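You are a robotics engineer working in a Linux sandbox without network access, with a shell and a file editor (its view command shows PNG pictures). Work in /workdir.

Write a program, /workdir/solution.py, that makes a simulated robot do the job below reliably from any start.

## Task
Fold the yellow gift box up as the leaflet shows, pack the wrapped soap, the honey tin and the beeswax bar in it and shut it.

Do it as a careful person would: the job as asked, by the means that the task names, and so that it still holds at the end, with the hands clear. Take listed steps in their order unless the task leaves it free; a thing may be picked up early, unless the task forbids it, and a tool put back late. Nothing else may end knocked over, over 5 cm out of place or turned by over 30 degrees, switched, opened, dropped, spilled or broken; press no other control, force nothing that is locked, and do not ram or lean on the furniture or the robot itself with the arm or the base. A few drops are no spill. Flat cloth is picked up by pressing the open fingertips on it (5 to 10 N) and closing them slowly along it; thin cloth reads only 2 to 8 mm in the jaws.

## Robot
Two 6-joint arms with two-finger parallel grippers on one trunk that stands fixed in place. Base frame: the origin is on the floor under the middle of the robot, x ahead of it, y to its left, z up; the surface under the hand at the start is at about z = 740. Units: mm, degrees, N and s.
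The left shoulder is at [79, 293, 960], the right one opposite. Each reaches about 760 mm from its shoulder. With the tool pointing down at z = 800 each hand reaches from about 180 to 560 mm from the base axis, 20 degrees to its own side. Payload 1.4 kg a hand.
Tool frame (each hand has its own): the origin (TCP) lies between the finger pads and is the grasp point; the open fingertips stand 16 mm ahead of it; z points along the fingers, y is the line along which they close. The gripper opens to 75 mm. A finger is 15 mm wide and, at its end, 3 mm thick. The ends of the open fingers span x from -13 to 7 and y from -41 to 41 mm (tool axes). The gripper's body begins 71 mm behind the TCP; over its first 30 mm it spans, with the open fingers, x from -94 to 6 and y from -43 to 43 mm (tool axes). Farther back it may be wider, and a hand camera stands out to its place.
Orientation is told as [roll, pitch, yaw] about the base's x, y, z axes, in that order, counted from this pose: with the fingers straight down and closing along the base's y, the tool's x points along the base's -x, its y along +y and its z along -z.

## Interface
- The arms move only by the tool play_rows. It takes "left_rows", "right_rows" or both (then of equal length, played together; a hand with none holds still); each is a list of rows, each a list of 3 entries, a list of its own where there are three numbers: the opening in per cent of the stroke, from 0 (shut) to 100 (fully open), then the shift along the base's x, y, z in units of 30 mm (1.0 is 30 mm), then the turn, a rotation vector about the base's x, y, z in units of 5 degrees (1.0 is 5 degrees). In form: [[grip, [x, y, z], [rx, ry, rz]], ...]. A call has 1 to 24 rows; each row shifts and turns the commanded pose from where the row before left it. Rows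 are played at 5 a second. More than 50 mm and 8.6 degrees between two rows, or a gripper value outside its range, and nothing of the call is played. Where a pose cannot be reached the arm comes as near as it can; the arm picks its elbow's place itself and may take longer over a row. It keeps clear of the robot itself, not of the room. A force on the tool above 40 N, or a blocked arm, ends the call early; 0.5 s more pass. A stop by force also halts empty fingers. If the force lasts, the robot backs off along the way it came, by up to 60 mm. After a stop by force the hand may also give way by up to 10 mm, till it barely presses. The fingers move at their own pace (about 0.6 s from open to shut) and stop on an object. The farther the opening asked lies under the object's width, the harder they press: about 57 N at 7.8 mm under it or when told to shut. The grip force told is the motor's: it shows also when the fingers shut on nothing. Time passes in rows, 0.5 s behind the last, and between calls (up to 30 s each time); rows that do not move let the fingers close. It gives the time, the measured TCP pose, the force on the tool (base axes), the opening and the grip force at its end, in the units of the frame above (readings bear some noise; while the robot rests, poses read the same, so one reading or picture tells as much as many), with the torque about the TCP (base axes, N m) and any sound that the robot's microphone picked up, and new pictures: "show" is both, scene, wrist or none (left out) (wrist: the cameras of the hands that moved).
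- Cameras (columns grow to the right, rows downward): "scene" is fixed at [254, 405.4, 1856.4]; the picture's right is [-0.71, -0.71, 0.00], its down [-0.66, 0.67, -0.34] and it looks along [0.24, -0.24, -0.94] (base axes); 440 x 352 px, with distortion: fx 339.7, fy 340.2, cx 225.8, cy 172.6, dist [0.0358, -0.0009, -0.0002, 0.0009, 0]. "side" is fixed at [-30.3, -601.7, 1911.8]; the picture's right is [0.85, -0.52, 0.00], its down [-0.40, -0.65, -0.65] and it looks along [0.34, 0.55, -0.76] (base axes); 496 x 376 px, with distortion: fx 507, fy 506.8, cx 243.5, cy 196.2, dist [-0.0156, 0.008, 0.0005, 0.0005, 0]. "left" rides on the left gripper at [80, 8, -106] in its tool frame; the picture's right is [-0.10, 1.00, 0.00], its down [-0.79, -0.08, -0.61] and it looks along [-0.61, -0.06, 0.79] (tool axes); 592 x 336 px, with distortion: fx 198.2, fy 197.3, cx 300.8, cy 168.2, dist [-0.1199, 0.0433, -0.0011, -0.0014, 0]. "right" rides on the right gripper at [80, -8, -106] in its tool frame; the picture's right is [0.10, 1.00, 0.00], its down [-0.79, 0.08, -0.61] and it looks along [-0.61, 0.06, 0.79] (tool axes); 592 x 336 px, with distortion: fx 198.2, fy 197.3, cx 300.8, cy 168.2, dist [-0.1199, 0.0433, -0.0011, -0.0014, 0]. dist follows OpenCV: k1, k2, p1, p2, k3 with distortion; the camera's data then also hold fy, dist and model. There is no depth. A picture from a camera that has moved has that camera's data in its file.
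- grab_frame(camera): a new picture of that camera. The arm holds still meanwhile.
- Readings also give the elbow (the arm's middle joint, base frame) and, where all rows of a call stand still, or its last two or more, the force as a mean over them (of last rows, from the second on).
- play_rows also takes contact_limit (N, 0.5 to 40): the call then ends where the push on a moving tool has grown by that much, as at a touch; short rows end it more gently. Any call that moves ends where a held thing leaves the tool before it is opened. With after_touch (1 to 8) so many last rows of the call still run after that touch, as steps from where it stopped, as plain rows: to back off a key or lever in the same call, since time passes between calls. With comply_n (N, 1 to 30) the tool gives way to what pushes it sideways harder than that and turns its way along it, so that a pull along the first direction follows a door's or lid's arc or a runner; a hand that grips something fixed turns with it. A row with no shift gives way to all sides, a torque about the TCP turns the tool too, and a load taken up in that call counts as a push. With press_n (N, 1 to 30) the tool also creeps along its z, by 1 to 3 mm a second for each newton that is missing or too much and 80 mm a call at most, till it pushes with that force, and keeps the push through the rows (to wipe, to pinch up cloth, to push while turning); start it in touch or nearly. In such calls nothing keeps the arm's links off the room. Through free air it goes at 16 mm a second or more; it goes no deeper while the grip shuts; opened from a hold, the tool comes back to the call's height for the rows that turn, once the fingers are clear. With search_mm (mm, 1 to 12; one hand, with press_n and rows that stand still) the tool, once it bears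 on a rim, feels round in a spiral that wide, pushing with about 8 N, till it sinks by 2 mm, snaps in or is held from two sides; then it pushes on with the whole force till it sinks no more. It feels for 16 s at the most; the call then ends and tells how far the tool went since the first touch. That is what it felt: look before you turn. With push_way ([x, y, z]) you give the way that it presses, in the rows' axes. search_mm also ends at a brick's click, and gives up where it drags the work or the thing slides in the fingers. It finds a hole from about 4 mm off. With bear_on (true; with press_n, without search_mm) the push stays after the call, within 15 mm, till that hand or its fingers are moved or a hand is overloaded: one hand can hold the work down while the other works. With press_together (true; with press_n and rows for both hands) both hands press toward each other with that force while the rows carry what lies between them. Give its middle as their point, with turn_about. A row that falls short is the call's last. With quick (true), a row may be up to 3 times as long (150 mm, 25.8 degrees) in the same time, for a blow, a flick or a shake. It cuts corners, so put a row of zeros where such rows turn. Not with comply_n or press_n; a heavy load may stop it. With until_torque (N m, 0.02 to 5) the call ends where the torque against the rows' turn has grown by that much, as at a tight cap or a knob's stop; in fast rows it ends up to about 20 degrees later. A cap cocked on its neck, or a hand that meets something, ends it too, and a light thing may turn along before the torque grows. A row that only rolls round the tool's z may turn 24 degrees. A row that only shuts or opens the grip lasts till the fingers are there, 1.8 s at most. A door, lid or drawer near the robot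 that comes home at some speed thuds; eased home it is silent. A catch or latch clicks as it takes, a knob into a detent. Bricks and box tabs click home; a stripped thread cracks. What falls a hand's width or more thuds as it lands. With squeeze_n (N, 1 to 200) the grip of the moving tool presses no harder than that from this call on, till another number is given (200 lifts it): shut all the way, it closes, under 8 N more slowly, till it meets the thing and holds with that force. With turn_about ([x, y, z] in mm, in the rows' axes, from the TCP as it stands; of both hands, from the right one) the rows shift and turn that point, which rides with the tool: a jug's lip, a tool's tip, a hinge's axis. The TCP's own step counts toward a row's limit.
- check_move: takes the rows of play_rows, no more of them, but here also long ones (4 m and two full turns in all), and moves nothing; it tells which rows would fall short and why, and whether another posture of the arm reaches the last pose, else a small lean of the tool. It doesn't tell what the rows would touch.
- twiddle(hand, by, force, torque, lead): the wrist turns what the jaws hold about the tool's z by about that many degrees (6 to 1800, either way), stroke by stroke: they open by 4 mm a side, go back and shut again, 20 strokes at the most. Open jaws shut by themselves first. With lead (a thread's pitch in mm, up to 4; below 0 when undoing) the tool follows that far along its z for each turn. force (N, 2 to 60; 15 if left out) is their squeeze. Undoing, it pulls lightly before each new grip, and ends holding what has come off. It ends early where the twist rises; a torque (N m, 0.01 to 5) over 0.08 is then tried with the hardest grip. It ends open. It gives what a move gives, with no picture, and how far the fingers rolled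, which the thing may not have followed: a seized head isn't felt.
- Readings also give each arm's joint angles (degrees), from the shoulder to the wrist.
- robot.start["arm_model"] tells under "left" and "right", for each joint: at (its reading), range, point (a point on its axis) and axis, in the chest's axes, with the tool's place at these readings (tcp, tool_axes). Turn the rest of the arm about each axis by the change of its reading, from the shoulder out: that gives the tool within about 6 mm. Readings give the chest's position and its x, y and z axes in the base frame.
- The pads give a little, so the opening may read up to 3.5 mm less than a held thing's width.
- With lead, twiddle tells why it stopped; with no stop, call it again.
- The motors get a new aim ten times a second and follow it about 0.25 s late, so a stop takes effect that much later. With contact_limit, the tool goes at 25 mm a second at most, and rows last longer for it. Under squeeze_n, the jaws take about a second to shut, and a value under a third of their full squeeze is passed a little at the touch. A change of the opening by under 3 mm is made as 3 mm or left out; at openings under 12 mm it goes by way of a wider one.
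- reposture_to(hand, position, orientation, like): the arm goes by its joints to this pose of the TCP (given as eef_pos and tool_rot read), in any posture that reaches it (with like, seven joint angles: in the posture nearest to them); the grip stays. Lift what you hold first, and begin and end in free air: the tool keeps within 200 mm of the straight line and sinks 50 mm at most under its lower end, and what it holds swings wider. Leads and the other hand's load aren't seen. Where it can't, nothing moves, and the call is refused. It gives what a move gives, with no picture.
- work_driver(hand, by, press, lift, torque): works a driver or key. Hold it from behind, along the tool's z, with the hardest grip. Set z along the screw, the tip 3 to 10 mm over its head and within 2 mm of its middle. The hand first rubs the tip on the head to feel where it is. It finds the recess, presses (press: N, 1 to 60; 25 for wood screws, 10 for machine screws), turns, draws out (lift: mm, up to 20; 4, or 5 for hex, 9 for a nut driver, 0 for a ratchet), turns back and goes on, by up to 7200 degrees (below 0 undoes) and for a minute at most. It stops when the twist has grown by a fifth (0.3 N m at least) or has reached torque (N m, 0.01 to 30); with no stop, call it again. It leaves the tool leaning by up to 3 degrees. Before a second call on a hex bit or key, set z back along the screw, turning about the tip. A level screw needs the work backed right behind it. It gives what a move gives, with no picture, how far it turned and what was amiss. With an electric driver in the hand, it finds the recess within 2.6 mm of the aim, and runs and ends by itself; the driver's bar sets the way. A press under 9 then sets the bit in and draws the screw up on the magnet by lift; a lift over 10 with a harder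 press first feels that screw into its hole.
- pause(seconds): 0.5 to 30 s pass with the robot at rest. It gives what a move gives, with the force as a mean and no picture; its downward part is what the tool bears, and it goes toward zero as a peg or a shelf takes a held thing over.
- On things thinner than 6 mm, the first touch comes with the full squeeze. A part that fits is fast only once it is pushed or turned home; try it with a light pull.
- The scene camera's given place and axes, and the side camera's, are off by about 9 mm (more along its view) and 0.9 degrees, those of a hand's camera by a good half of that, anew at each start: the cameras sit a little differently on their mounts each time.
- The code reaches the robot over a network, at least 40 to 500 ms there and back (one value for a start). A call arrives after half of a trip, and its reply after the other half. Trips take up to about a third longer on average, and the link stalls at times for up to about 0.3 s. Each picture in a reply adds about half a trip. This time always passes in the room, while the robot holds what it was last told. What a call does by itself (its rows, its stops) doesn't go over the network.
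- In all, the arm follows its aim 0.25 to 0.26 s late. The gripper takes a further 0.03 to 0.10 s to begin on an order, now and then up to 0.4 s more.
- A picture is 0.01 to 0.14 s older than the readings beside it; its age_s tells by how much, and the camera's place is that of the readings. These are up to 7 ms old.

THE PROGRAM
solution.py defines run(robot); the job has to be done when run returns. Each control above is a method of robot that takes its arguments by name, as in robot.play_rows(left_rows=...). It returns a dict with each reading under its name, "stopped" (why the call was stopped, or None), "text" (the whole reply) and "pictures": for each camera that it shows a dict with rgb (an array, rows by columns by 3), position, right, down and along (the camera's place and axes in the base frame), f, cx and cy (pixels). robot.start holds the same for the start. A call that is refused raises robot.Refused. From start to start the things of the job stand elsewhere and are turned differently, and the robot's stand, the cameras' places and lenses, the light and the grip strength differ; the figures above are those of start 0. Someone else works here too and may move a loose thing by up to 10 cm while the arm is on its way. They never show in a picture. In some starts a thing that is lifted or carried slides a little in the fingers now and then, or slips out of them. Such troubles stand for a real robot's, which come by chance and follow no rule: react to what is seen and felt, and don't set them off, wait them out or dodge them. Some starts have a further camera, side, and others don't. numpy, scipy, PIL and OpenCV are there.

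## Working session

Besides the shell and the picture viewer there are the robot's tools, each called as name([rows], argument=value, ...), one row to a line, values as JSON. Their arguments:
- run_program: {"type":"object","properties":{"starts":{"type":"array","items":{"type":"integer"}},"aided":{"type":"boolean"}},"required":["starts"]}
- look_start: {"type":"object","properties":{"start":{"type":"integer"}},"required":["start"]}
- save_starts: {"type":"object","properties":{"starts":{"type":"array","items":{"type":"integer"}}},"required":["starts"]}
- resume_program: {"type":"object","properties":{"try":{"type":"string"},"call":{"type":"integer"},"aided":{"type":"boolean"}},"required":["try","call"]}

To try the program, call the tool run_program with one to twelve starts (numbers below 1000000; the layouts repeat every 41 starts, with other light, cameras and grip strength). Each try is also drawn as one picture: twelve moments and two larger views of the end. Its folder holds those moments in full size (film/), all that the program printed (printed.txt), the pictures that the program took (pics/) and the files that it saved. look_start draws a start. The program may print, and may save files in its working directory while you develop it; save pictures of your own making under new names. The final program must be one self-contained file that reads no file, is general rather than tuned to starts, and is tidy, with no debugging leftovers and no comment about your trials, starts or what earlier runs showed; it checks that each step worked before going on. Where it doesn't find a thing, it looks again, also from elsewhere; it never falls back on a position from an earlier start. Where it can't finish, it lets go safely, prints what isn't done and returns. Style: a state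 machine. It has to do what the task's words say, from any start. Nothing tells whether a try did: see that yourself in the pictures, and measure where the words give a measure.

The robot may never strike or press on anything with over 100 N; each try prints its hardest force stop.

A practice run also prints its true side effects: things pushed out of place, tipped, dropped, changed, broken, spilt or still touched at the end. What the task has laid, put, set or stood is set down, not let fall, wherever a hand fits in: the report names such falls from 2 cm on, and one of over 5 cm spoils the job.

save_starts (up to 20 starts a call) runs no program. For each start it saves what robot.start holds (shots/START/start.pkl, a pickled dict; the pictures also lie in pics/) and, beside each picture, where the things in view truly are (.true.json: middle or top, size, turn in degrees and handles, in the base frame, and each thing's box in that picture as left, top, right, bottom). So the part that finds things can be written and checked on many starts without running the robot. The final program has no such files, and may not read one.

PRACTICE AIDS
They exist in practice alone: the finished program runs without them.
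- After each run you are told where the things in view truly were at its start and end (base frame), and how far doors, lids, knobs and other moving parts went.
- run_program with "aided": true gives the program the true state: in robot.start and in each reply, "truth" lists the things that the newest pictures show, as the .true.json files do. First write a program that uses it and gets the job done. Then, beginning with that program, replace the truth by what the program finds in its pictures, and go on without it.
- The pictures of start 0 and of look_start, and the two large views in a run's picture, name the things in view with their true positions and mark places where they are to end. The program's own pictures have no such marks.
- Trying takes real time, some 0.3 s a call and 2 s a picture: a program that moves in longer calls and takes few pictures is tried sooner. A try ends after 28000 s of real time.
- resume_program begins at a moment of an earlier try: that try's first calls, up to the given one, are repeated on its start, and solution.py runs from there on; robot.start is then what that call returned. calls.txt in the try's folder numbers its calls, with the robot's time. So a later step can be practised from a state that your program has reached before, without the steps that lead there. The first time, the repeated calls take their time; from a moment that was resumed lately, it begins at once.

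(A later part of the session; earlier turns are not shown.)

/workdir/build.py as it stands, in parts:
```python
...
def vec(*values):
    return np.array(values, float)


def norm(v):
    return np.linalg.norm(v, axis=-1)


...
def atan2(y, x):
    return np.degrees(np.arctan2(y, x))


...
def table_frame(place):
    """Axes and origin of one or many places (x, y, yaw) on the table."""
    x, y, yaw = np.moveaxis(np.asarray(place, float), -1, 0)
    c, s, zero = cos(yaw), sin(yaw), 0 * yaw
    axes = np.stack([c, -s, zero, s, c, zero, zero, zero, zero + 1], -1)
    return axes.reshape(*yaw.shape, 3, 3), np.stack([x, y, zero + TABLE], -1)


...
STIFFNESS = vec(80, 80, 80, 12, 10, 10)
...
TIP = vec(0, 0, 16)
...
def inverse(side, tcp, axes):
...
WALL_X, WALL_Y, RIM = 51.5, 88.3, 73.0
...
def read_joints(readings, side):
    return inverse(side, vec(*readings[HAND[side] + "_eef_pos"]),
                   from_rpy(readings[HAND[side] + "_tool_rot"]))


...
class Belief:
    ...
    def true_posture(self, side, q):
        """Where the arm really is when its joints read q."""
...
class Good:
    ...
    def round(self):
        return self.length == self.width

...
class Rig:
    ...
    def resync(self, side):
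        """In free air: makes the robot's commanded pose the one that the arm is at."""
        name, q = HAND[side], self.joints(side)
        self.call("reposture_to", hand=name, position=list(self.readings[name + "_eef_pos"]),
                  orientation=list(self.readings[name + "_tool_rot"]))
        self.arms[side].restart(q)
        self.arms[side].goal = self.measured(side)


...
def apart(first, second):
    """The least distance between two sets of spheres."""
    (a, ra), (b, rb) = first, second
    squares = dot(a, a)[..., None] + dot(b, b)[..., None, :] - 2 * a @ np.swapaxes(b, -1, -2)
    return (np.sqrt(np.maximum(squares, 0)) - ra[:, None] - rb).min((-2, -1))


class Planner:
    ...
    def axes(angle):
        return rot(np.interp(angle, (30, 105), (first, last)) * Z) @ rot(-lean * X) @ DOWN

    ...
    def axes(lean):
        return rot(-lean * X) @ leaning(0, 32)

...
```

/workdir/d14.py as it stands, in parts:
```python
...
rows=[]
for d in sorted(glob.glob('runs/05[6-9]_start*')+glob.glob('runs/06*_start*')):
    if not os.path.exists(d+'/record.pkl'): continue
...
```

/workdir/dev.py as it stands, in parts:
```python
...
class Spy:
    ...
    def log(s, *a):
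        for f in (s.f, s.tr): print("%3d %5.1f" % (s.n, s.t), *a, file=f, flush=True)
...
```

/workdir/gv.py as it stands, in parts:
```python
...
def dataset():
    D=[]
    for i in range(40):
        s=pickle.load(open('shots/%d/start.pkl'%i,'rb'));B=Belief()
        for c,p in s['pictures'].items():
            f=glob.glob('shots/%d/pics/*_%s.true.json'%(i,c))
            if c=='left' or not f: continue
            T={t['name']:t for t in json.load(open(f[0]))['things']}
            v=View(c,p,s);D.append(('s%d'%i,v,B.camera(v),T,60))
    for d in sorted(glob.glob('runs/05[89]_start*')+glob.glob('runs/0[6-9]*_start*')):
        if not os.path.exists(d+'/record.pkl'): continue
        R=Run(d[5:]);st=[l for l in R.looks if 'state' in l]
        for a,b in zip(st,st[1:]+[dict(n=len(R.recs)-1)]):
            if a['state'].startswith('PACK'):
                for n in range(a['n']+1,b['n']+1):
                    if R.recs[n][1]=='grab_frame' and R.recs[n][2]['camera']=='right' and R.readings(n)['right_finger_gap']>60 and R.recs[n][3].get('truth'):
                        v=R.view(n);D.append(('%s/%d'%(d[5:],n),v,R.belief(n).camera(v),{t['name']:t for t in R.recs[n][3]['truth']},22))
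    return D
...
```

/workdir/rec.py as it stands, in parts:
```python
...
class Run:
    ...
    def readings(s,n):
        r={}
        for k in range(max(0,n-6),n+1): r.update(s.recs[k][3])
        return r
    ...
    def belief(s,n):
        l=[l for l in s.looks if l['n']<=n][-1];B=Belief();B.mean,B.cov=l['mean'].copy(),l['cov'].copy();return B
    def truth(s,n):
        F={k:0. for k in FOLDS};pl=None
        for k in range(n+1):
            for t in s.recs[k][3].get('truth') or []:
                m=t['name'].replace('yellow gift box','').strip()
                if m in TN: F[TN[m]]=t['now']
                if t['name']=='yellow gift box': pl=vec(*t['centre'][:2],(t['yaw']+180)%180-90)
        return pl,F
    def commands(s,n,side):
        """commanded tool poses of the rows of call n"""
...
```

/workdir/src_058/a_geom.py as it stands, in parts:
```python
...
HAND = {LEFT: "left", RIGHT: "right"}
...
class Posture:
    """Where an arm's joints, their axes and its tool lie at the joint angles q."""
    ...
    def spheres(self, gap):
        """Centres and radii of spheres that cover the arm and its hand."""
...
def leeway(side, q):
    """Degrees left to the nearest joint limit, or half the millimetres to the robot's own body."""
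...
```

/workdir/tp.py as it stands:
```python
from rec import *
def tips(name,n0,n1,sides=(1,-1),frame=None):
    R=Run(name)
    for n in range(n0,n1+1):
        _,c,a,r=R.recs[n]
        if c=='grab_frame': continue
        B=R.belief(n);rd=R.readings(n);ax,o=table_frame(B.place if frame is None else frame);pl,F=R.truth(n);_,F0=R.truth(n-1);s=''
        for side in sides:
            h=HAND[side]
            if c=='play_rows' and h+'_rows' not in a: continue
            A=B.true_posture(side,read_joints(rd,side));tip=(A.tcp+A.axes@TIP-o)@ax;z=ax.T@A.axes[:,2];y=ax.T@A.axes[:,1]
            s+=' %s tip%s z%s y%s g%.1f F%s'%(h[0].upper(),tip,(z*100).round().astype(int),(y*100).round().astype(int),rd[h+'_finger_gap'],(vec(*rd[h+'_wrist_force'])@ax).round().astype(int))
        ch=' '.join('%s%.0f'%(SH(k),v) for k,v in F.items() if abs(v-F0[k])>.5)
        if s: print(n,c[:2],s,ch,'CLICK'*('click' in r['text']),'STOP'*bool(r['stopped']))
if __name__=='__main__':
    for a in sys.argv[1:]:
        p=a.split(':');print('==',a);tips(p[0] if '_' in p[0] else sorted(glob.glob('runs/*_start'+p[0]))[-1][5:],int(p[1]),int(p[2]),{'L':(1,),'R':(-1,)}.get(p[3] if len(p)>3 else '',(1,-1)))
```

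```bash
cd /workdir; cat > d16.py <<'EOF'
from rec import *
for d in sorted(glob.glob('runs/%s_start*'%sys.argv[1])):
    R=Run(d[5:])
    for n,c,a,r in R.recs:
        if c=='start' or not (r['stopped'] or 'out of reach' in r['text']): continue
        print(d[14:],n,[(h,len(a[h+'_rows'])) for h in('left','right') if h+'_rows' in a],[l[:230] for l in r['text'].splitlines() if 'reach' in l or 'stopped' in l])
        for side in HAND:
            if HAND[side]+'_rows' in a:
                rd=R.readings(n);q=read_joints(rd,side);print('     q',q.round(),'lee %.1f'%leeway(side,q),'F',rd[HAND[side]+'_wrist_force'],'tcp',rd[HAND[side]+'_eef_pos'])
EOF
python3 d16.py 059; sed -n 215,234p src/a_geom.py; grep -h "begin.*_front\|begin.*press" runs/059_start{29,39,25,7}/log.txt | cut -c1-80
```

```text
11 343 [('right', 10)] ['stopped in row 10 (right hand): the held thing left the tool; the commanded pose is now the measured one']
     q [ 52.  61.  54.  41. -26. -54.] lee 28.8 F [-0.7, -3.8, 0.7] tcp [443.5, 128.4, 811.6]
13 253 [('right', 7)] ['stopped in row 7 (right hand): the held thing left the tool; the commanded pose is now the measured one']
     q [52. 49. 80. 24. 20. 32.] lee 54.6 F [0.9, -0.3, 3.5] tcp [359.7, 133.8, 798.1]
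25 74 [('left', 7)] ['left hand out of reach, approached as far as the arm can: row 6 (row 6: the arm would meet the other arm; short by 23.0 mm and 4.0 degrees)']
     q [-51.  19. 117.  30.  23. -14.] lee 40.0 F [-0.1, 3.2, 0.8] tcp [325.1, 88.3, 849.6]
25 91 [('left', 7)] ['left hand out of reach, approached as far as the arm can: row 6 (row 6: the arm would meet the other arm; short by 22.0 mm and 4.0 degrees)']
     q [-51.  19. 117.  30.  23. -14.] lee 39.0 F [-1.2, 3.8, 0.0] tcp [323.4, 88.1, 846.3]
29 57 [('left', 13)] ["left hand out of reach, approached as far as the arm can: row 1 (row 1: the arm can't take that pose from this posture; short by 0.0 mm and 5.0 degrees)"]
     q [10. 54. 87. 81. 17. 69.] lee 6.5 F [-0.8, -0.6, -0.2] tcp [313.9, 356.9, 793.1]
29 81 [('left', 13)] ["left hand out of reach, approached as far as the arm can: row 1 (row 1: the arm can't take that pose from this posture; short by 0.0 mm and 5.0 degrees)"]
     q [11. 53. 88. 81. 17. 69.] lee 7.3 F [-1.3, -0.2, 0.2] tcp [313.0, 355.3, 792.6]
29 105 [('left', 13)] ["left hand out of reach, approached as far as the arm can: row 1 (row 1: the arm can't take that pose from this posture; short by 0.0 mm and 6.0 degrees)"]
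     q [11. 53. 88. 81. 17. 69.] lee 7.3 F [0.0, 0.4, 0.5] tcp [311.8, 356.3, 792.8]
29 127 [('left', 13)] ["left hand out of reach, approached as far as the arm can: row 1 (row 1: the arm can't take that pose from this posture; short by 0.0 mm and 5.0 degrees)"]
     q [10. 54. 87. 82. 18. 69.] lee 5.9 F [0.4, 0.5, 0.0] tcp [309.4, 357.0, 795.3]
39 55 [('left', 11)] ["left hand out of reach, approached as far as the arm can: row 1 (row 1: the arm can't take that pose from this posture; short by 0.0 mm and 3.0 degrees)"]
     q [-13.  59.  72.  83.   1. -89.] lee 4.8 F [1.3, -0.4, 0.9] tcp [397.2, 269.0, 782.9]
39 77 [('left', 11)] ["left hand out of reach, approached as far as the arm can: row 1 (row 1: the arm can't take that pose from this posture; short by 0.0 mm and 4.0 degrees)"]
     q [-13.  59.  72.  83.   2. -88.] lee 5.4 F [-1.7, 0.4, -0.1] tcp [399.1, 268.9, 783.9]
7 61 [('right', 12)] ['stopped in row 12 (right hand): the arm was blocked; the commanded pose is now the measured one']
     q [ 48.  81.  42.   2.   6. -59.] lee 17.2 F [4.1, 4.5, -0.5] tcp [482.2, 256.9, 758.6]
7 76 [('right', 12)] ['stopped in row 12 (right hand): the arm was blocked; the commanded pose is now the measured one']
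     q [ 48.  82.  42.   2.   6. -60.] lee 16.6 F [4.7, 4.8, -1.1] tcp [482.6, 258.2, 758.7]
7 109 [('right', 12)] ['stopped in row 12 (right hand): the arm was blocked; the commanded pose is now the measured one']
     q [ 48.  82.  41.   2.   3. -62.] lee 15.8 F [3.5, 3.5, -0.6] tcp [494.5, 252.8, 758.0]
def leeway(side, q):
    """Degrees left to the nearest joint limit, or half the millimetres to the robot's own body."""
    arm = Posture(side, q)
    hand = GUARDS @ np.swapaxes(arm.axes, -1, -2) + arm.tcp[..., None, :]
    x, y, z = np.moveaxis(np.concatenate([hand, arm.points[..., 3:5, :]], -2), -1, 0)
    deck = norm(np.maximum(np.stack([x - 155, np.abs(y) - 419, np.abs(z - 830) - 13], -1), 0))
    mount = norm(np.maximum(np.stack([np.hypot(x - 58, np.abs(y) - 300) - 51, np.abs(z - 913) - 70], -1), 0))
    room = (np.minimum(deck, mount) - GUARD_RADII).min(-1)
    return np.minimum(np.minimum(q - LOWEST, HIGHEST - q).min(-1), room / 2)


def lifted(q, height):
    """The posture q with the hand raised and drawn in a little."""
    forearm = q[1] + q[2] - ELBOW_BEND
    shoulder, elbow = elbow_angles(UPPER_ARM * sin(q[1]) + FOREARM * sin(forearm) - 0.35 * height,
                                   UPPER_ARM * cos(q[1]) + FOREARM * cos(forearm) + height)
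    return np.clip(vec(q[0], shoulder, elbow, q[1:4].sum() - shoulder - elbow, q[4], q[5]),
                   LOWEST + 4, HIGHEST - 4)


 44  59.7   begin left crease_front [43, -1, 35, 20]
 67  97.8   begin left crease_front [43, -1, 35, 24]
 91 140.2   begin left crease_front [43, -1, 35, 28]
115 183.2   begin left crease_front [43, -1, 35, 28]
 44  57.0   begin left crease_front [34, 1, 35, 20]
 65  97.2   begin left crease_front [34, 1, 35, 24]
 87 141.8   begin left crease_front [34, 1, 35, 28]
102 185.9   begin right press [33, 25, 16]
106 193.9   begin left raise_front [25, 70, 35]
118 215.2   begin left grip_front [45, 0, -1]
131 236.3   begin left press [0, 140, 18]
145 262.7   begin left grip_front [45, 0, -1]
196 339.3   begin right grip_front [50, -30, 1]
 54  81.5   begin left crease_front [43, 1, 35, 22.0]
 68 118.1   begin right press [33, 75, 16]
 73 127.3   begin left raise_front [25, -100, -20]
 85 150.2   begin right press [33, 75, 16]
 90 159.3   begin left raise_front [25, -100, -20]
102 182.1   begin right press [33, 75, 16]
107 191.1   begin left raise_front [25, -100, -20]
118 211.6   begin right grip_front [45, 0, -1]
132 238.9   begin right press [0, 140, 18]
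146 265.2   begin left grip_front [50, -30, 1]
196 333.1   begin right grip_front [50, -30, 1]
287 478.3   begin right grip_front [50, -30, 1]
 45  78.4   begin left crease_front [34, 1, 35, 20]
 57 123.2   begin right press [33, 75, 16]
 72 156.5   begin right press [33, 75, 16]
 87 189.9   begin right press [33, 75, 16]
 91 200.3   begin left raise_front [25, 70, -20]
105 230.9   begin right press [33, 75, 16]
119 251.2   begin left grip_front [45, 0, -1]
132 283.2   begin left press [0, 140, 18]
146 313.1   begin left grip_front [45, 0, -1]
197 405.4   begin right grip_front [50, -30, 1]
```

```bash
cd /workdir; grep -n "def commands" -A22 rec.py; python3 - <<'EOF'
from rec import *
R=Run('059_start29')
for n in range(50,58):
    _,c,a,r=R.recs[n]
    print(n,c,{k:(len(v) if 'rows' in k else v) for k,v in a.items()},r.get('left_finger_gap'),read_joints(R.readings(n),1).round(1),r.get('left_wrist_force'))
for row in R.recs[57][2]['left_rows'][:5]: print(row)
print(R.recs[57][3]['text'][:600])
EOF
```

```text
36:    def commands(s,n,side):
37-        """commanded tool poses of the rows of call n"""
38-        h=HAND[side];p,R=None,None
39-        for k in range(n+1):
40-            _,name,a,r=s.recs[k];out=[]
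41-            for g,d,w in a.get(h+'_rows',[]) if name=='play_rows' else []:
42-                p=p+30*vec(*d);R=rot(5*vec(*w))@R;out.append((p,R,g*.75))
43-            if k==0 or r['stopped'] or 'out of reach' in r['text'] or a.get('hand')==h: p,R=vec(*r[h+'_eef_pos']),from_rpy(r[h+'_tool_rot'])
44-        return out
45-def draw(B,v,scale=1,feat=False,dots=True):
46-    im=v.rgb[...,::-1].copy() if not feat else cv2.applyColorMap(np.uint8(np.clip((v.gold+.2)/.7,0,1)*255),cv2.COLORMAP_TURBO)
47-    im=cv2.resize(im,None,fx=scale,fy=scale,interpolation=cv2.INTER_CUBIC);cam=B.camera(v)
48-    for r in B.rims(): cv2.polylines(im,[np.int32(((v.project(cam,r)+.5)*scale-.5)*8)],True,(255,120,0),1,cv2.LINE_AA,3)
49-    return im
50-def crop(B,v,size=420,rad=300,**k):
51-    if v.side: return draw(B,v,1,**k)
52-    cam=B.camera(v);c=placed(B.place,vec(40,0,30)[None])[0];u=v.project(cam,c);r=rad/norm(c-cam[1])*v.focal[0];sc=size/2/r
53-    im=cv2.copyMakeBorder(draw(B,v,sc,**k),size,size,size,size,0);x,y=np.int32(u*sc+size/2);return im[y:y+size,x:x+size]
54-def sheet(ims,cols,out='v/m.png'):
55-    rows=[ims[k:k+cols] for k in range(0,len(ims),cols)];W=max(sum(i.shape[1] for i in r) for r in rows);o=[]
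56-    for r in rows:
57-        a=np.zeros((max(i.shape[0] for i in r),W,3),np.uint8);x=0
58-        for i in r: a[:i.shape[0],x:x+i.shape[1]]=i;x+=i.shape[1]
50 play_rows {'left_rows': 1} 74.8 [ 22.7  22.2 134.   26.2  -1.   50.8] [-0.8, -0.2, -1.8]
51 play_rows {'left_rows': 11} 74.6 [ 22.6  24.  134.3  24.6  -0.3  51.4] [1.8, -0.4, 19.8]
52 play_rows {'left_rows': 1, 'squeeze_n': 8} 68.2 [ 22.5  23.9 134.3  24.5  -0.2  51.4] [2.4, 0.0, 18.2]
53 pause {'seconds': 1.2} 68.2 [ 22.5  23.9 134.3  24.5  -0.2  51.4] [1.7, -0.4, 17.6]
54 play_rows {'left_rows': 13} 68.0 [10.3 53.8 86.9 80.2 17.3 69.4] [-3.7, -0.4, 20.2]
55 pause {'seconds': 3} 68.0 [10.3 53.8 86.8 80.2 17.4 69.4] [-0.9, 0.2, 20.1]
56 play_rows {'left_rows': 3} 68.0 [10.2 53.8 86.8 80.5 17.3 69.3] [1.4, 1.0, 8.6]
57 play_rows {'left_rows': 13, 'squeeze_n': 200} 74.8 [10.3 53.9 86.6 81.5 17.5 69.2] [-0.8, -0.6, -0.2]
[100.0, [0.0, 0.0, 0.0], [0.0, 0.0, 0.0]]
[100.0, [0.0, 0.0, 0.0], [0.0, 0.0, 0.0]]
[100.0, [0.0, 0.0, 0.0], [0.0, 0.0, 0.0]]
[100.0, [-0.17587, -0.02369, 0.32862], [-0.12267, 0.35101, -0.08756]]
[100.0, [-0.1727, -0.02301, 0.33463], [-0.12516, 0.35062, -0.08577]]
t: 90.0
left_eef_pos: [313.9, 356.9, 793.1]
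left_tool_rot: [44.8, 1.6, 73.4]
left_wrist_force: [-0.8, -0.6, -0.2]
left_moment: [0.01, 0.09, -0.06]
left_finger_gap: 74.8
left_gripper_force: 0.1
left_joint angles: [-10.3, 53.8, 0.0, 86.7, 81.4, 107.5, 69.2]
left_elbow: [288.9, 341.8, 1116.1]
left hand out of reach, approached as far as the arm can: row 1 (row 1: the arm can't take that pose from this posture; short by 0.0 mm and 5.0 degrees)
right_eef_pos: [255.7, -392.7, 1036.3]
right_tool_rot: [0.0, -10.2, -25.1]
right_wrist_force: [0.4, 0.2, 1.5]
right_moment: [-0.02, 0.01, 0.02]
right_finger
```

```bash
cd /workdir; python3 - <<'EOF'
from rec import *
for name,ns in(('059_start29',(54,56,57)),('059_start39',(52,54,55,117-20,100,101))):
  R=Run(name)
  for n in ns:
    if R.recs[n][1]!='play_rows' or 'left_rows' not in R.recs[n][2]: continue
    cs=R.commands(n,1)
    print(name,n,'read',read_joints(R.readings(n),1).round(1),'reach' in R.recs[n][3]['text'])
    for k in sorted({0,min(3,len(cs)-1),min(6,len(cs)-1),len(cs)-1}): print('    ',k,inverse(1,cs[k][0],cs[k][1]).round(1),cs[k][2])
EOF
```

```text
059_start29 54 read [10.3 53.8 86.9 80.2 17.3 69.4] False
     0 [ 21.9  28.4 134.3  26.8   7.   52.2] 57.0
     3 [ 18.9  32.1 126.8  34.4   9.8  56. ] 57.0
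     6 [ 15.3  39.2 114.9  44.9  13.   61.6] 57.0
     12 [10.  58.  87.6 66.5 17.5 72.9] 57.0
059_start29 56 read [10.2 53.8 86.8 80.5 17.3 69.3] False
     0 [10.  56.7 87.4 68.9 17.6 72. ] 57.0
     2 [10.  55.5 87.2 73.8 17.6 70.9] 57.0
059_start29 57 read [10.3 53.9 86.6 81.5 17.5 69.2] True
     0 [10.  55.5 87.2 73.8 17.6 70.9] 75.0
     3 [10.  54.8 87.1 76.2 17.6 70.3] 75.0
     6 [10.8 49.1 90.9 78.4 16.6 67.9] 75.0
     12 [ 19.   15.6 118.2  56.1   4.8  54.8] 75.0
059_start39 52 read [-13.1  59.   72.3  81.3   0.6 -88.9] False
     0 [-13.5  37.3 121.7  33.5  -4.3 -88.5] 57.0
     3 [-13.3  42.6 111.   43.3  -4.3 -89.3] 57.0
     6 [-13.1  52.4  93.5  57.5  -3.9 -90.5] 57.0
     9 [-13.   64.6  73.2  72.3  -3.3 -91.7] 57.0
059_start39 54 read [-13.2  59.1  71.9  82.1   0.7 -88.9] False
     0 [-13.   63.1  72.9  74.   -2.6 -90.8] 57.0
     2 [-13.   61.5  72.4  77.5  -1.2 -90. ] 57.0
059_start39 55 read [-13.1  59.   71.9  83.2   0.8 -88.6] True
     0 [-13.   61.5  72.4  77.5  -1.2 -90. ] 75.0
     3 [-13.   60.7  72.1  79.2  -0.5 -89.5] 75.0
     6 [-13.   54.3  76.8  79.1   0.9 -88.6] 75.0
     10 [-13.1  26.8 102.4  59.9   1.2 -88.2] 75.0
059_start39 97 read [-13.4  32.1 121.2  27.8   0.5 -88.2] False
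     0 [-13.4  38.4 124.4  33.4  -6.2 -88.4] 57.0
     3 [-13.4  38.4 124.4  33.4  -6.2 -88.4] 57.0
     4 [-13.4  38.4 124.4  33.4  -6.2 -88.4] 57.0
059_start39 100 read [-13.2  59.   72.   81.6   0.7 -88.5] False
     0 [-12.9  64.8  73.8  69.8  -4.1 -91.7] 57.0
     3 [-12.9  62.1  72.9  75.4  -1.9 -90.2] 57.0
     4 [-12.9  61.3  72.6  77.3  -1.1 -89.8] 57.0
059_start39 101 read [-13.3  27.  102.1  60.    1.  -88.1] False
     0 [-12.9  61.3  72.6  77.3  -1.1 -89.8] 75.0
     3 [-12.9  60.5  72.3  79.   -0.4 -89.3] 75.0
     6 [-12.9  54.1  77.1  78.9   1.  -88.4] 75.0
     10 [-13.1  26.6 102.5  59.9   1.2 -88.1] 75.0
```

```bash
cd /workdir; python3 tp.py 7:58:61:R 7:88:91:R 7:106:109:R 25:70:74 | cut -c1-150; python3 - <<'EOF'
from rec import *
R=Run('059_start7')
for n in (61,91):
    cs=R.commands(n,-1);print(n,len(cs),'cmd',inverse(-1,cs[-1][0],cs[-1][1]).round(1),cs[-1][0],'read',read_joints(R.readings(n),-1).round(1),R.readings(n)['right_eef_pos'],R.readings(n)['right_wrist_force'])
R=Run('059_start25')
for n in (74,91,108):
    cl=R.commands(n,1);m=max(k for k in range(n) if 'right_rows' in R.recs[k][2]);cr=R.commands(m,-1)[-1]
    sr=Posture(-1,inverse(-1,cr[0],cr[1])).spheres(0);sm=Posture(-1,read_joints(R.readings(n),-1)).spheres(0)
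    print(n,'vs cmd',[round(float(apart(Posture(1,inverse(1,c[0],c[1])).spheres(0),sr))) for c in cl],'vs meas',[round(float(apart(Posture(1,inverse(1,c[0],c[1])).spheres(0),sm))) for c in cl])
EOF
sed -n 80,90p src/a_geom.py; sed -n 124,135p src/a_geom.py; sed -n 178,190p src/a_geom.py
```

```text
== 7:58:61:R
58 pl  R tip[   8.8 -129.1   44.2] z[ 34  73 -59] y[-16  66  73] g0.0 F[ 0 -1  1]   
61 pl  R tip[ 34.7 -71.6   9.1] z[ 35  74 -57] y[-17  65  74] g0.0 F[3 5 0]   STOP
== 7:88:91:R
88 pl  R tip[   8.5 -127.9   43.4] z[ 34  73 -59] y[-15  66  73] g0.0 F[ 2  3 -2]   
91 pl  R tip[ 32.5 -76.1   0.8] z[ 34  73 -59] y[-16  67  73] g0.0 F[-2 -6 12]   
== 7:106:109:R
106 pl  R tip[   8.2 -127.1   44.1] z[ 34  73 -59] y[-16  66  73] g0.0 F[-1 -3  0]   
109 pl  R tip[ 36.4 -71.2   9.2] z[ 35  75 -57] y[-17  65  75] g0.0 F[ 3  4 -1]   STOP
== 25:70:74
70 pl  R tip[  10.8 -126.2   45.2] z[ 34  73 -59] y[-15  66  73] g0.0 F[-2  0  1]   
73 pl  R tip[ 31.3 -72.5   0.2] z[ 34  74 -59] y[-15  66  74] g0.0 F[ 1  1 14]   
74 pl  L tip[-114.4   -8.2   93.9] z[ 41 -19 -89] y[91 -2 42] g0.0 F[2 3 1]   
61 12 cmd [ 48.5  86.3  44.6  10.9   4.3 -57.6] [444.8 208.7 660.9] read [ 48.2  81.4  42.2   1.8   6.3 -59.4] [482.2, 256.9, 758.6] [4.1, 4.5, -0.5]
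91 12 cmd [ 48.6  86.5  44.3  11.3   4.2 -57.8] [443.8 209.2 660.5] read [ 48.4  81.8  42.    3.4   5.8 -59.3] [478.4, 253.9, 750.3] [-3.0, -5.6, 11.5]
74 vs cmd [153, 123, 100, 82, 63, 49, 44] vs meas [137, 114, 94, 70, 52, 44, 42]
91 vs cmd [151, 122, 99, 81, 63, 49, 44] vs meas [136, 113, 92, 69, 51, 44, 42]
108 vs cmd [150, 121, 98, 81, 62, 48, 43] vs meas [136, 113, 92, 68, 51, 44, 42]
def leaning(heading, angle, yaw=0):
    """Tool axes, turned by yaw and then leaned so that the fingers point toward the heading."""
    return rot(angle * vec(sin(heading), -cos(heading), 0)) @ rot(yaw * Z) @ DOWN


def slanted(along_x, along_y, yaw):
    """Tool axes with the fingers slanted by these angles toward x and toward y."""
    x, y = np.tan(np.radians([along_x, along_y]))
    return leaning(atan2(y, x), atan2(math.hypot(x, y), 1), yaw)



# Spheres round the hand: x, y, z, radius, and how far each moves in y with the opening.
HAND_SPHERES = np.array(
    [(-44, 0, z, 32, 0) for z in (-190, -160, -130, -105)]
    + [(x, y, -82, 27, 0) for x in (-76, -44, -12) for y in (-25, 25)]
    + [(x, 0, -117, 12, 0) for x in (0, 26, 52)] + [(80, y, -115, 22, 0) for y in (-14, 14)]
    + [(x, s * y, z, r, s / 2) for s in (-1, 1)
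       for x, y, z, r in ((0, 2, 8, 9), (-6, 4, -12, 13), (-14, 9, -36, 19), (-12, 10, -60, 17),
                          (-46, 10, -60, 17), (-78, 10, -64, 17))], float)

# The robot keeps these spheres round the hand, and two round the wrist, off its deck and arm mounts.
GUARDS, GUARD_RADII = np.array([(-20, 0, -25), (-44, 0, -65), (82, 0, -118)], float), vec(77, 95, 45, 57, 57)
    def spheres(self, gap):
        """Centres and radii of spheres that cover the arm and its hand."""
        p = np.moveaxis(self.points, -2, 0)
        motor = p[4] + 65 * self.hinges[..., 4, :]
        links = [(a + share * (b - a), radius)
                 for a, b, radius, count in ((p[1], p[2], 45, 4), (p[2], p[3], 40, 6),
                                             (p[3], p[4], 38, 2), (p[4], motor, 35, 2))
                 for share in np.arange(1, count + 1) / count]
        hand = HAND_SPHERES[:, :3] + np.asarray(gap)[..., None, None] * HAND_SPHERES[:, 4:] * Y
        hand = hand @ np.swapaxes(self.axes, -1, -2) + self.tcp[..., None, :]
        centres = np.concatenate([np.stack([c for c, _ in links], -2), hand], -2)
        return centres, np.r_[[r for _, r in links], HAND_SPHERES[:, 3]]
```

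```bash
cd /workdir; python3 - <<'EOF'
from rec import *
R=Run('059_start7')
for n in (61,91):
    B=R.belief(n);rd=R.readings(n);A=B.true_posture(-1,read_joints(rd,-1));c,r=A.spheres(0)
    k=np.argsort(c[:,2]-r)[:8];print(n,[(int(i),c[i].round().tolist(),r[i]) for i in k])
    L=B.true_posture(1,read_joints(rd,1));print('apart',apart(L.spheres(0),(c,r)),R.truth(n)[0],{k:v for k,v in R.truth(n)[1].items() if abs(v)>.4}, rd['right_moment'])
    T=Posture(-1,read_joints(rd,-1));cs=R.commands(n,-1);dq=inverse(-1,cs[-1][0],cs[-1][1])-read_joints(rd,-1);print(' torque',(np.radians(dq)*STIFFNESS).round(2), 'pts',A.points.round().tolist())
EOF
ls runs/059_start7/pics | sed -n 28,40p
```

```text
61 [(29, [484.0, 265.0, 752.0], np.float64(9.0)), (35, [484.0, 268.0, 755.0], np.float64(9.0)), (30, [480.0, 249.0, 764.0], np.float64(13.0)), (36, [480.0, 254.0, 770.0], np.float64(13.0)), (31, [476.0, 227.0, 777.0], np.float64(19.0)), (27, [357.0, 200.0, 786.0], np.float64(22.0)), (22, [454.0, 185.0, 791.0], np.float64(27.0)), (37, [475.0, 238.0, 790.0], np.float64(19.0))]
apart 110.02520002046205 [465. 347. -10.] {'front': 11.8} [0.03, 0.0, 0.02]
 torque [ 0.3  6.8  3.3  1.9 -0.4  0.3] pts [[63.0, -302.0, 956.0], [77.0, -287.0, 956.0], [246.0, -89.0, 999.0], [401.0, 89.0, 911.0], [441.0, 135.0, 869.0], [441.0, 135.0, 869.0]]
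91 [(29, [482.0, 261.0, 744.0], np.float64(9.0)), (35, [482.0, 264.0, 747.0], np.float64(9.0)), (30, [478.0, 245.0, 757.0], np.float64(13.0)), (36, [478.0, 250.0, 762.0], np.float64(13.0)), (31, [474.0, 223.0, 770.0], np.float64(19.0)), (22, [452.0, 182.0, 785.0], np.float64(27.0)), (27, [354.0, 197.0, 781.0], np.float64(22.0)), (37, [473.0, 235.0, 783.0], np.float64(19.0))]
apart 113.17495265151794 [464. 347. -10.] {'front': 11.8} [0.08, -0.05, -0.05]
 torque [ 0.2  6.5  3.1  1.6 -0.3  0.3] pts [[63.0, -302.0, 957.0], [76.0, -286.0, 957.0], [246.0, -88.0, 998.0], [400.0, 89.0, 908.0], [440.0, 134.0, 864.0], [440.0, 134.0, 864.0]]
020_left.png
022_scene.json
022_scene.png
023_left.json
023_left.png
025_scene.json
025_scene.png
026_left.json
026_left.png
030_scene.json
030_scene.png
031_right.json
031_right.png
```

```bash
cd /workdir; cat > d17.py <<'EOF'
from rec import *
P=[];S=[]
for d in sorted(glob.glob('runs/05[89]_start*')+glob.glob('runs/06*_start*')):
    R=Run(d[5:]);cmd={}
    for n,c,a,r in R.recs:
        for side,h in HAND.items():
            if c=='start': cmd[h]=vec(*r[h+'_eef_pos']);continue
            if c=='play_rows' and h+'_rows' in a:
                cmd[h]=cmd[h]+30*np.sum([x[1] for x in a[h+'_rows']],0);e=norm(cmd[h]-r[h+'_eef_pos']);f=norm(vec(*r[h+'_wrist_force']))
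                if r['stopped'] and 'blocked' in r['stopped']: S.append((d[5:],n,h,round(e),len(a[h+'_rows'])))
                elif not r['stopped'] and e>55: P.append((e,f,d[5:],n))
        if c!='start' and (r['stopped'] or 'out of reach' in r['text'] or c=='reposture_to'):
            for h in HAND.values():
                if r['stopped'] or h+'_rows' in a or a.get('hand')==h: cmd[h]=vec(*r[h+'_eef_pos'])
print(S)
for lo in range(4,26,1):
    Q=sorted(p for p in P if lo<=p[1]<lo+1)
    if Q: print(lo,len(Q),[(round(p[0]),p[2][2:].replace('start',''),p[3]) for p in Q[-3:]])
EOF
python3 d17.py
```

```text
[('058_start11', 109, 'right', 130, 11), ('058_start11', 123, 'right', 132, 11), ('058_start11', 137, 'right', 133, 11), ('058_start13', 112, 'right', 131, 11), ('058_start13', 126, 'right', 131, 11), ('058_start16', 70, 'right', 128, 10), ('058_start16', 84, 'right', 129, 10), ('058_start16', 108, 'right', 130, 10), ('058_start16', 484, 'left', 105, 2), ('058_start26', 62, 'right', 129, 11), ('058_start26', 76, 'right', 131, 11), ('058_start26', 90, 'right', 129, 11), ('058_start26', 104, 'right', 130, 11), ('058_start29', 59, 'right', 129, 11), ('058_start29', 73, 'right', 131, 11), ('058_start3', 71, 'right', 130, 11), ('058_start3', 85, 'right', 131, 11), ('058_start3', 99, 'right', 130, 11), ('058_start3', 113, 'right', 130, 11), ('058_start30', 235, 'left', 118, 5), ('059_start7', 61, 'right', 115, 12), ('059_start7', 76, 'right', 117, 12), ('059_start7', 109, 'right', 116, 12)]
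5 4 [(60, '8_0', 405), (60, '9_2', 382), (62, '9_39', 482)]
6 2 [(60, '9_2', 405), (66, '8_16', 462)]
7 8 [(73, '8_0', 240), (73, '9_21', 473), (73, '8_16', 303)]
8 11 [(71, '9_11', 264), (75, '9_3', 445), (83, '9_13', 227)]
9 15 [(88, '9_25', 315), (88, '9_30', 219), (103, '9_26', 63)]
10 25 [(102, '9_13', 60), (102, '9_11', 92), (103, '9_2', 74)]
11 19 [(97, '8_30', 234), (101, '9_39', 106), (103, '9_16', 71)]
12 29 [(101, '9_3', 60), (104, '8_21', 219), (105, '8_25', 298)]
13 25 [(105, '8_21', 220), (106, '8_25', 299), (106, '9_7', 91)]
14 27 [(116, '8_8', 63), (116, '8_21', 60), (118, '8_0', 72)]
15 13 [(107, '8_16', 288), (118, '9_30', 295), (119, '8_29', 97)]
16 14 [(117, '9_26', 283), (118, '8_25', 134), (120, '8_16', 122)]
17 12 [(85, '9_7', 260), (110, '8_25', 71), (117, '8_25', 114)]
18 13 [(98, '9_16', 283), (99, '9_25', 138), (99, '9_11', 261)]
19 25 [(76, '9_7', 51), (79, '9_3', 208), (112, '8_25', 92)]
20 19 [(75, '9_7', 50), (76, '9_39', 73), (87, '8_11', 84)]
21 10 [(65, '8_21', 50), (67, '9_21', 51), (67, '8_26', 52)]
22 8 [(87, '9_25', 295), (89, '9_26', 244), (90, '8_29', 272)]
23 5 [(73, '8_25', 64), (73, '8_39', 107), (77, '9_29', 78)]
24 11 [(86, '9_39', 95), (87, '8_39', 105), (90, '9_29', 102)]
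25 6 [(86, '8_39', 86), (87, '8_39', 87), (105, '8_29', 273)]
```

```bash
cd /workdir; cat > d18.py <<'EOF'
from rec import *
for d in sorted(glob.glob('runs/%s_start*'%sys.argv[1])):
    R=Run(d[5:]);log=open(d+'/log.txt').read().splitlines()
    for l in log:
        if 'begin' in l and 'raise_front' in l:
            n0=int(l.split()[0]);h=l.split()[3];side=1 if h=='left' else -1
            ks=[n for n in range(n0,min(n0+14,len(R.recs))) if R.recs[n][2].get('seconds',0)>5]
            if not ks: continue
            n=ks[0];B=R.belief(n);ax,o=table_frame(B.place);s=''
            c=R.commands(n-1,side)[-1]
            for k in(n-1,n):
                rd=R.readings(k);A=B.true_posture(side,read_joints(rd,side));tip=(A.tcp+A.axes@TIP-o)@ax;pl,F=R.truth(k);sh=(vec(*(pl-R.truth(n0)[0])[:2],0)@ax)[0]
                s+=' | F%.1f e%.0f r%.0f a%.0f f%s slid%.0f'%(F['front'],F['left front ear'],np.hypot(tip[0]+WALL_X-sh,tip[2]-1.5),atan2(tip[2]-1.5,-tip[0]-WALL_X+sh),(vec(*rd[h+'_wrist_force'])@ax).round().astype(int),sh)
            print(d[14:],l.split('raise_front')[1],s,'err %.0f'%norm(c[0]-rd[h+'_eef_pos']),'rest',[R.truth(n+k)[1]['front'] for k in(1,4)])
EOF
python3 d18.py 059;python3 d18.py 058
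```

```text
11  [16, 70, 35]  | F140.2 e-9 r50 a141 f[-11  -2  10] slid7 | F140.7 e-12 r50 a141 f[-7 -2  8] slid7 err 42 rest [82.0, 82.0]
13  [25, 90, 35]  | F140.7 e-10 r53 a142 f[-12  -8   9] slid5 | F142.0 e-14 r53 a142 f[-8 -2  8] slid6 err 44 rest [82.8, 82.8]
16  [16, 70, 35]  | F140.8 e-10 r48 a140 f[-13  -1  11] slid6 | F141.4 e-13 r48 a140 f[-7  0  9] slid6 err 42 rest [82.5, 82.5]
2  [25, 70, -20]  | F141.8 e-14 r51 a141 f[-8  1  9] slid7 | F143.4 e-19 r52 a143 f[-8 -1 10] slid7 err 40 rest [83.7, 83.7]
21  [25, 70, -20]  | F142.8 e-15 r55 a141 f[-9  0 10] slid3 | F144.3 e-21 r55 a143 f[-8  0  9] slid3 err 40 rest [84.3, 84.2]
25  [25, -100, -20]  | F141.2 e-12 r55 a140 f[-6 -1 10] slid5 | F142.9 e-17 r55 a142 f[-7 -1  9] slid5 err 31 rest [83.4, 83.3]
26  [25, 70, 35]  | F138.4 e-6 r49 a140 f[-12  -4   8] slid10 | F139.4 e-9 r49 a140 f[-8 -3  7] slid11 err 41 rest [81.3, 81.3]
3  [25, 70, -20]  | F141.0 e-12 r53 a138 f[-5  2  8] slid7 | F142.6 e-16 r53 a139 f[-6  0 10] slid7 err 42 rest [83.2, 83.1]
30  [25, 70, 35]  | F137.6 e-4 r44 a140 f[-10   0   8] slid16 | F137.9 e-6 r44 a140 f[-8 -1  7] slid16 err 35 rest [80.4, 80.4]
39  [25, 70, 35]  | F142.1 e-14 r56 a141 f[-12  -2   9] slid4 | F143.6 e-19 r56 a143 f[-8  0  8] slid4 err 41 rest [83.8, 83.8]
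7  [25, 70, -20]  | F138.0 e-6 r43 a133 f[-8 -1  7] slid20 | F138.4 e-7 r43 a133 f[-7 -2  7] slid20 err 35 rest [81.0, 80.9]
```

```bash
cd /workdir; awk '$1>=165 && $1<=197' runs/059_start26/log.txt | cut -c1-150; awk '$1>=176 && $1<=197' runs/059_start26/trace.txt | grep -v "look\|fit\|begin\|true" | sed -E 's/ +/ /g' | cut -c1-130; python3 tp.py 26:193:205:L | cut -c1-130
```

```text
166 282.2   look [1] dplace [ 5.6 -1.8 -1. ] Rfe 75/82 Ro 35/28 Lfe 72/-1
175 295.1   look [1] dplace [ 6.  -1.2 -0.2] Rfe 75/83 Rbe 79/73 B 57/57 Lfe 72/-1 Lbe 77/72
175 295.1 CREASE_FLAP 1 at [436. 159.  10.] {'r': 'front'} | true Rfe83 Ro28 F90 Rbe73 B57 Rw5 Lbe72 Lid-10
175 295.1   begin left crease_flap []
178 298.5   look [1] dplace [ 6.3 -1.8 -0.2] Rfe 75/83 Rbe 79/73 Lfe 72/-1 Lbe 77/72
191 319.5   fit ok ['scene', 'side', 'left'] 394/660 chi 26
191 319.5   look [1] dplace [ 5.6 -5.8 -1.4] Rfe 75/81 Ro 20/26 Lfe 72/-1 Lo 32/-2 Lt 2/34
191 319.5 ROLL_WALL -1 at [446. 147.   9.] {'r': 'front'} | true Rfe81 Ro26 F89 Rbe73 B57 Rw5 Lt34 Lbe72 Lid-10
191 319.5   begin left hold_back_ear []
194 323.6   look [1] dplace [ 5.5 -6.  -1.4] Rfe 75/81 Ro 20/26 Lfe 72/-1 Lo 32/-2 Lt 2/34
197 328.7   begin right roll_wall []
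176 298.5 play_ L6 g49.9/2.3 
179 301.2 play_ R6 g49.9/2.3 Rfe81 F88 box[432. 157. 10.] t12 
180 303.8 play_ L9 g49.9/2.3 box[432. 157. 10.] t12 
181 305.7 play_ L6 50 g2.0/2.3 F88 Lo3 Lt6 Li5 box[432. 157. 10.] t12 
182 307.6 play_ L6 R6 g2.0/2.6 Ro26 F89 Lt32 Li13 box[439. 160. 11.] t7 
183 308.7 play_ R2 g2.0/2.3 Li12 box[437. 160. 11.] t8 
184 310.3 play_ L4 g2.0/2.3 Ro24 Lt59 Li7 box[437. 159. 11.] t12 
185 311.2 play_ L1 g2.3/2.6 Ro23 Lt64 Li1 box[439. 154. 11.] t13 
186 315.5 pause 3.5 g2.3/2.3 Rfe82 box[439. 154. 10.] t13 
187 317.5 play_ L6 g2.0/2.3 Ro26 F90 Lo-4 Lt35 Li-0 box[439. 153. 11.] t11 
188 319.5 play_ L5 200 g34.2/2.3 Rfe81 F89 Lo-2 Lt34 box[440. 153. 10.] t11 
189 319.5 grab_ scene g-1.0/-1.0 box[440. 153. 10.] t11 
190 319.5 grab_ side g-1.0/-1.0 box[440. 153. 10.] t11 
191 319.5 grab_ left g-1.0/-1.0 box[440. 153. 10.] t11 
192 323.6 play_ L10 g41.2/2.3 box[440. 153. 10.] t11 
193 323.6 grab_ scene g-1.0/-1.0 box[440. 153. 10.] t11 
194 323.6 grab_ left g-1.0/-1.0 box[440. 153. 10.] t11 
195 326.0 play_ L5 g41.2/2.3 B48 Lw-2 box[440. 154. 10.] t11 
196 327.4 play_ L1 60 g2.0/2.3 B46 Lbe67 Lw-2 box[439. 157. 11.] t10 
197 328.7 play_ L3 g2.0/2.6 B55 Lbe84 box[435. 157. 12.] t6 
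== 26:193:205:L
195 pl  L tip[54.5 92.6 56.8] z[ 11 -17 -98] y[ 22  96 -14] g41.2 F[-1  0  3] B48 Lw-2  
196 pl  L tip[52.3 94.6 53.8] z[ 11 -15 -98] y[ 24  96 -12] g2.0 F[-1  0 -1] B46 Lbe67 Lw-2  
197 pl  L tip[41.8 93.5 43.3] z[ 30   2 -95] y[  3 100   4] g2.0 F[5 0 0] B55 Lbe84  
204 pl  L tip[-10.7  96.   23.2] z[ 55   5 -84] y[-10  99   0] g2.3 F[3 3 6] B72 Lbe85 Lo0 Rbe86 Ro81  
```

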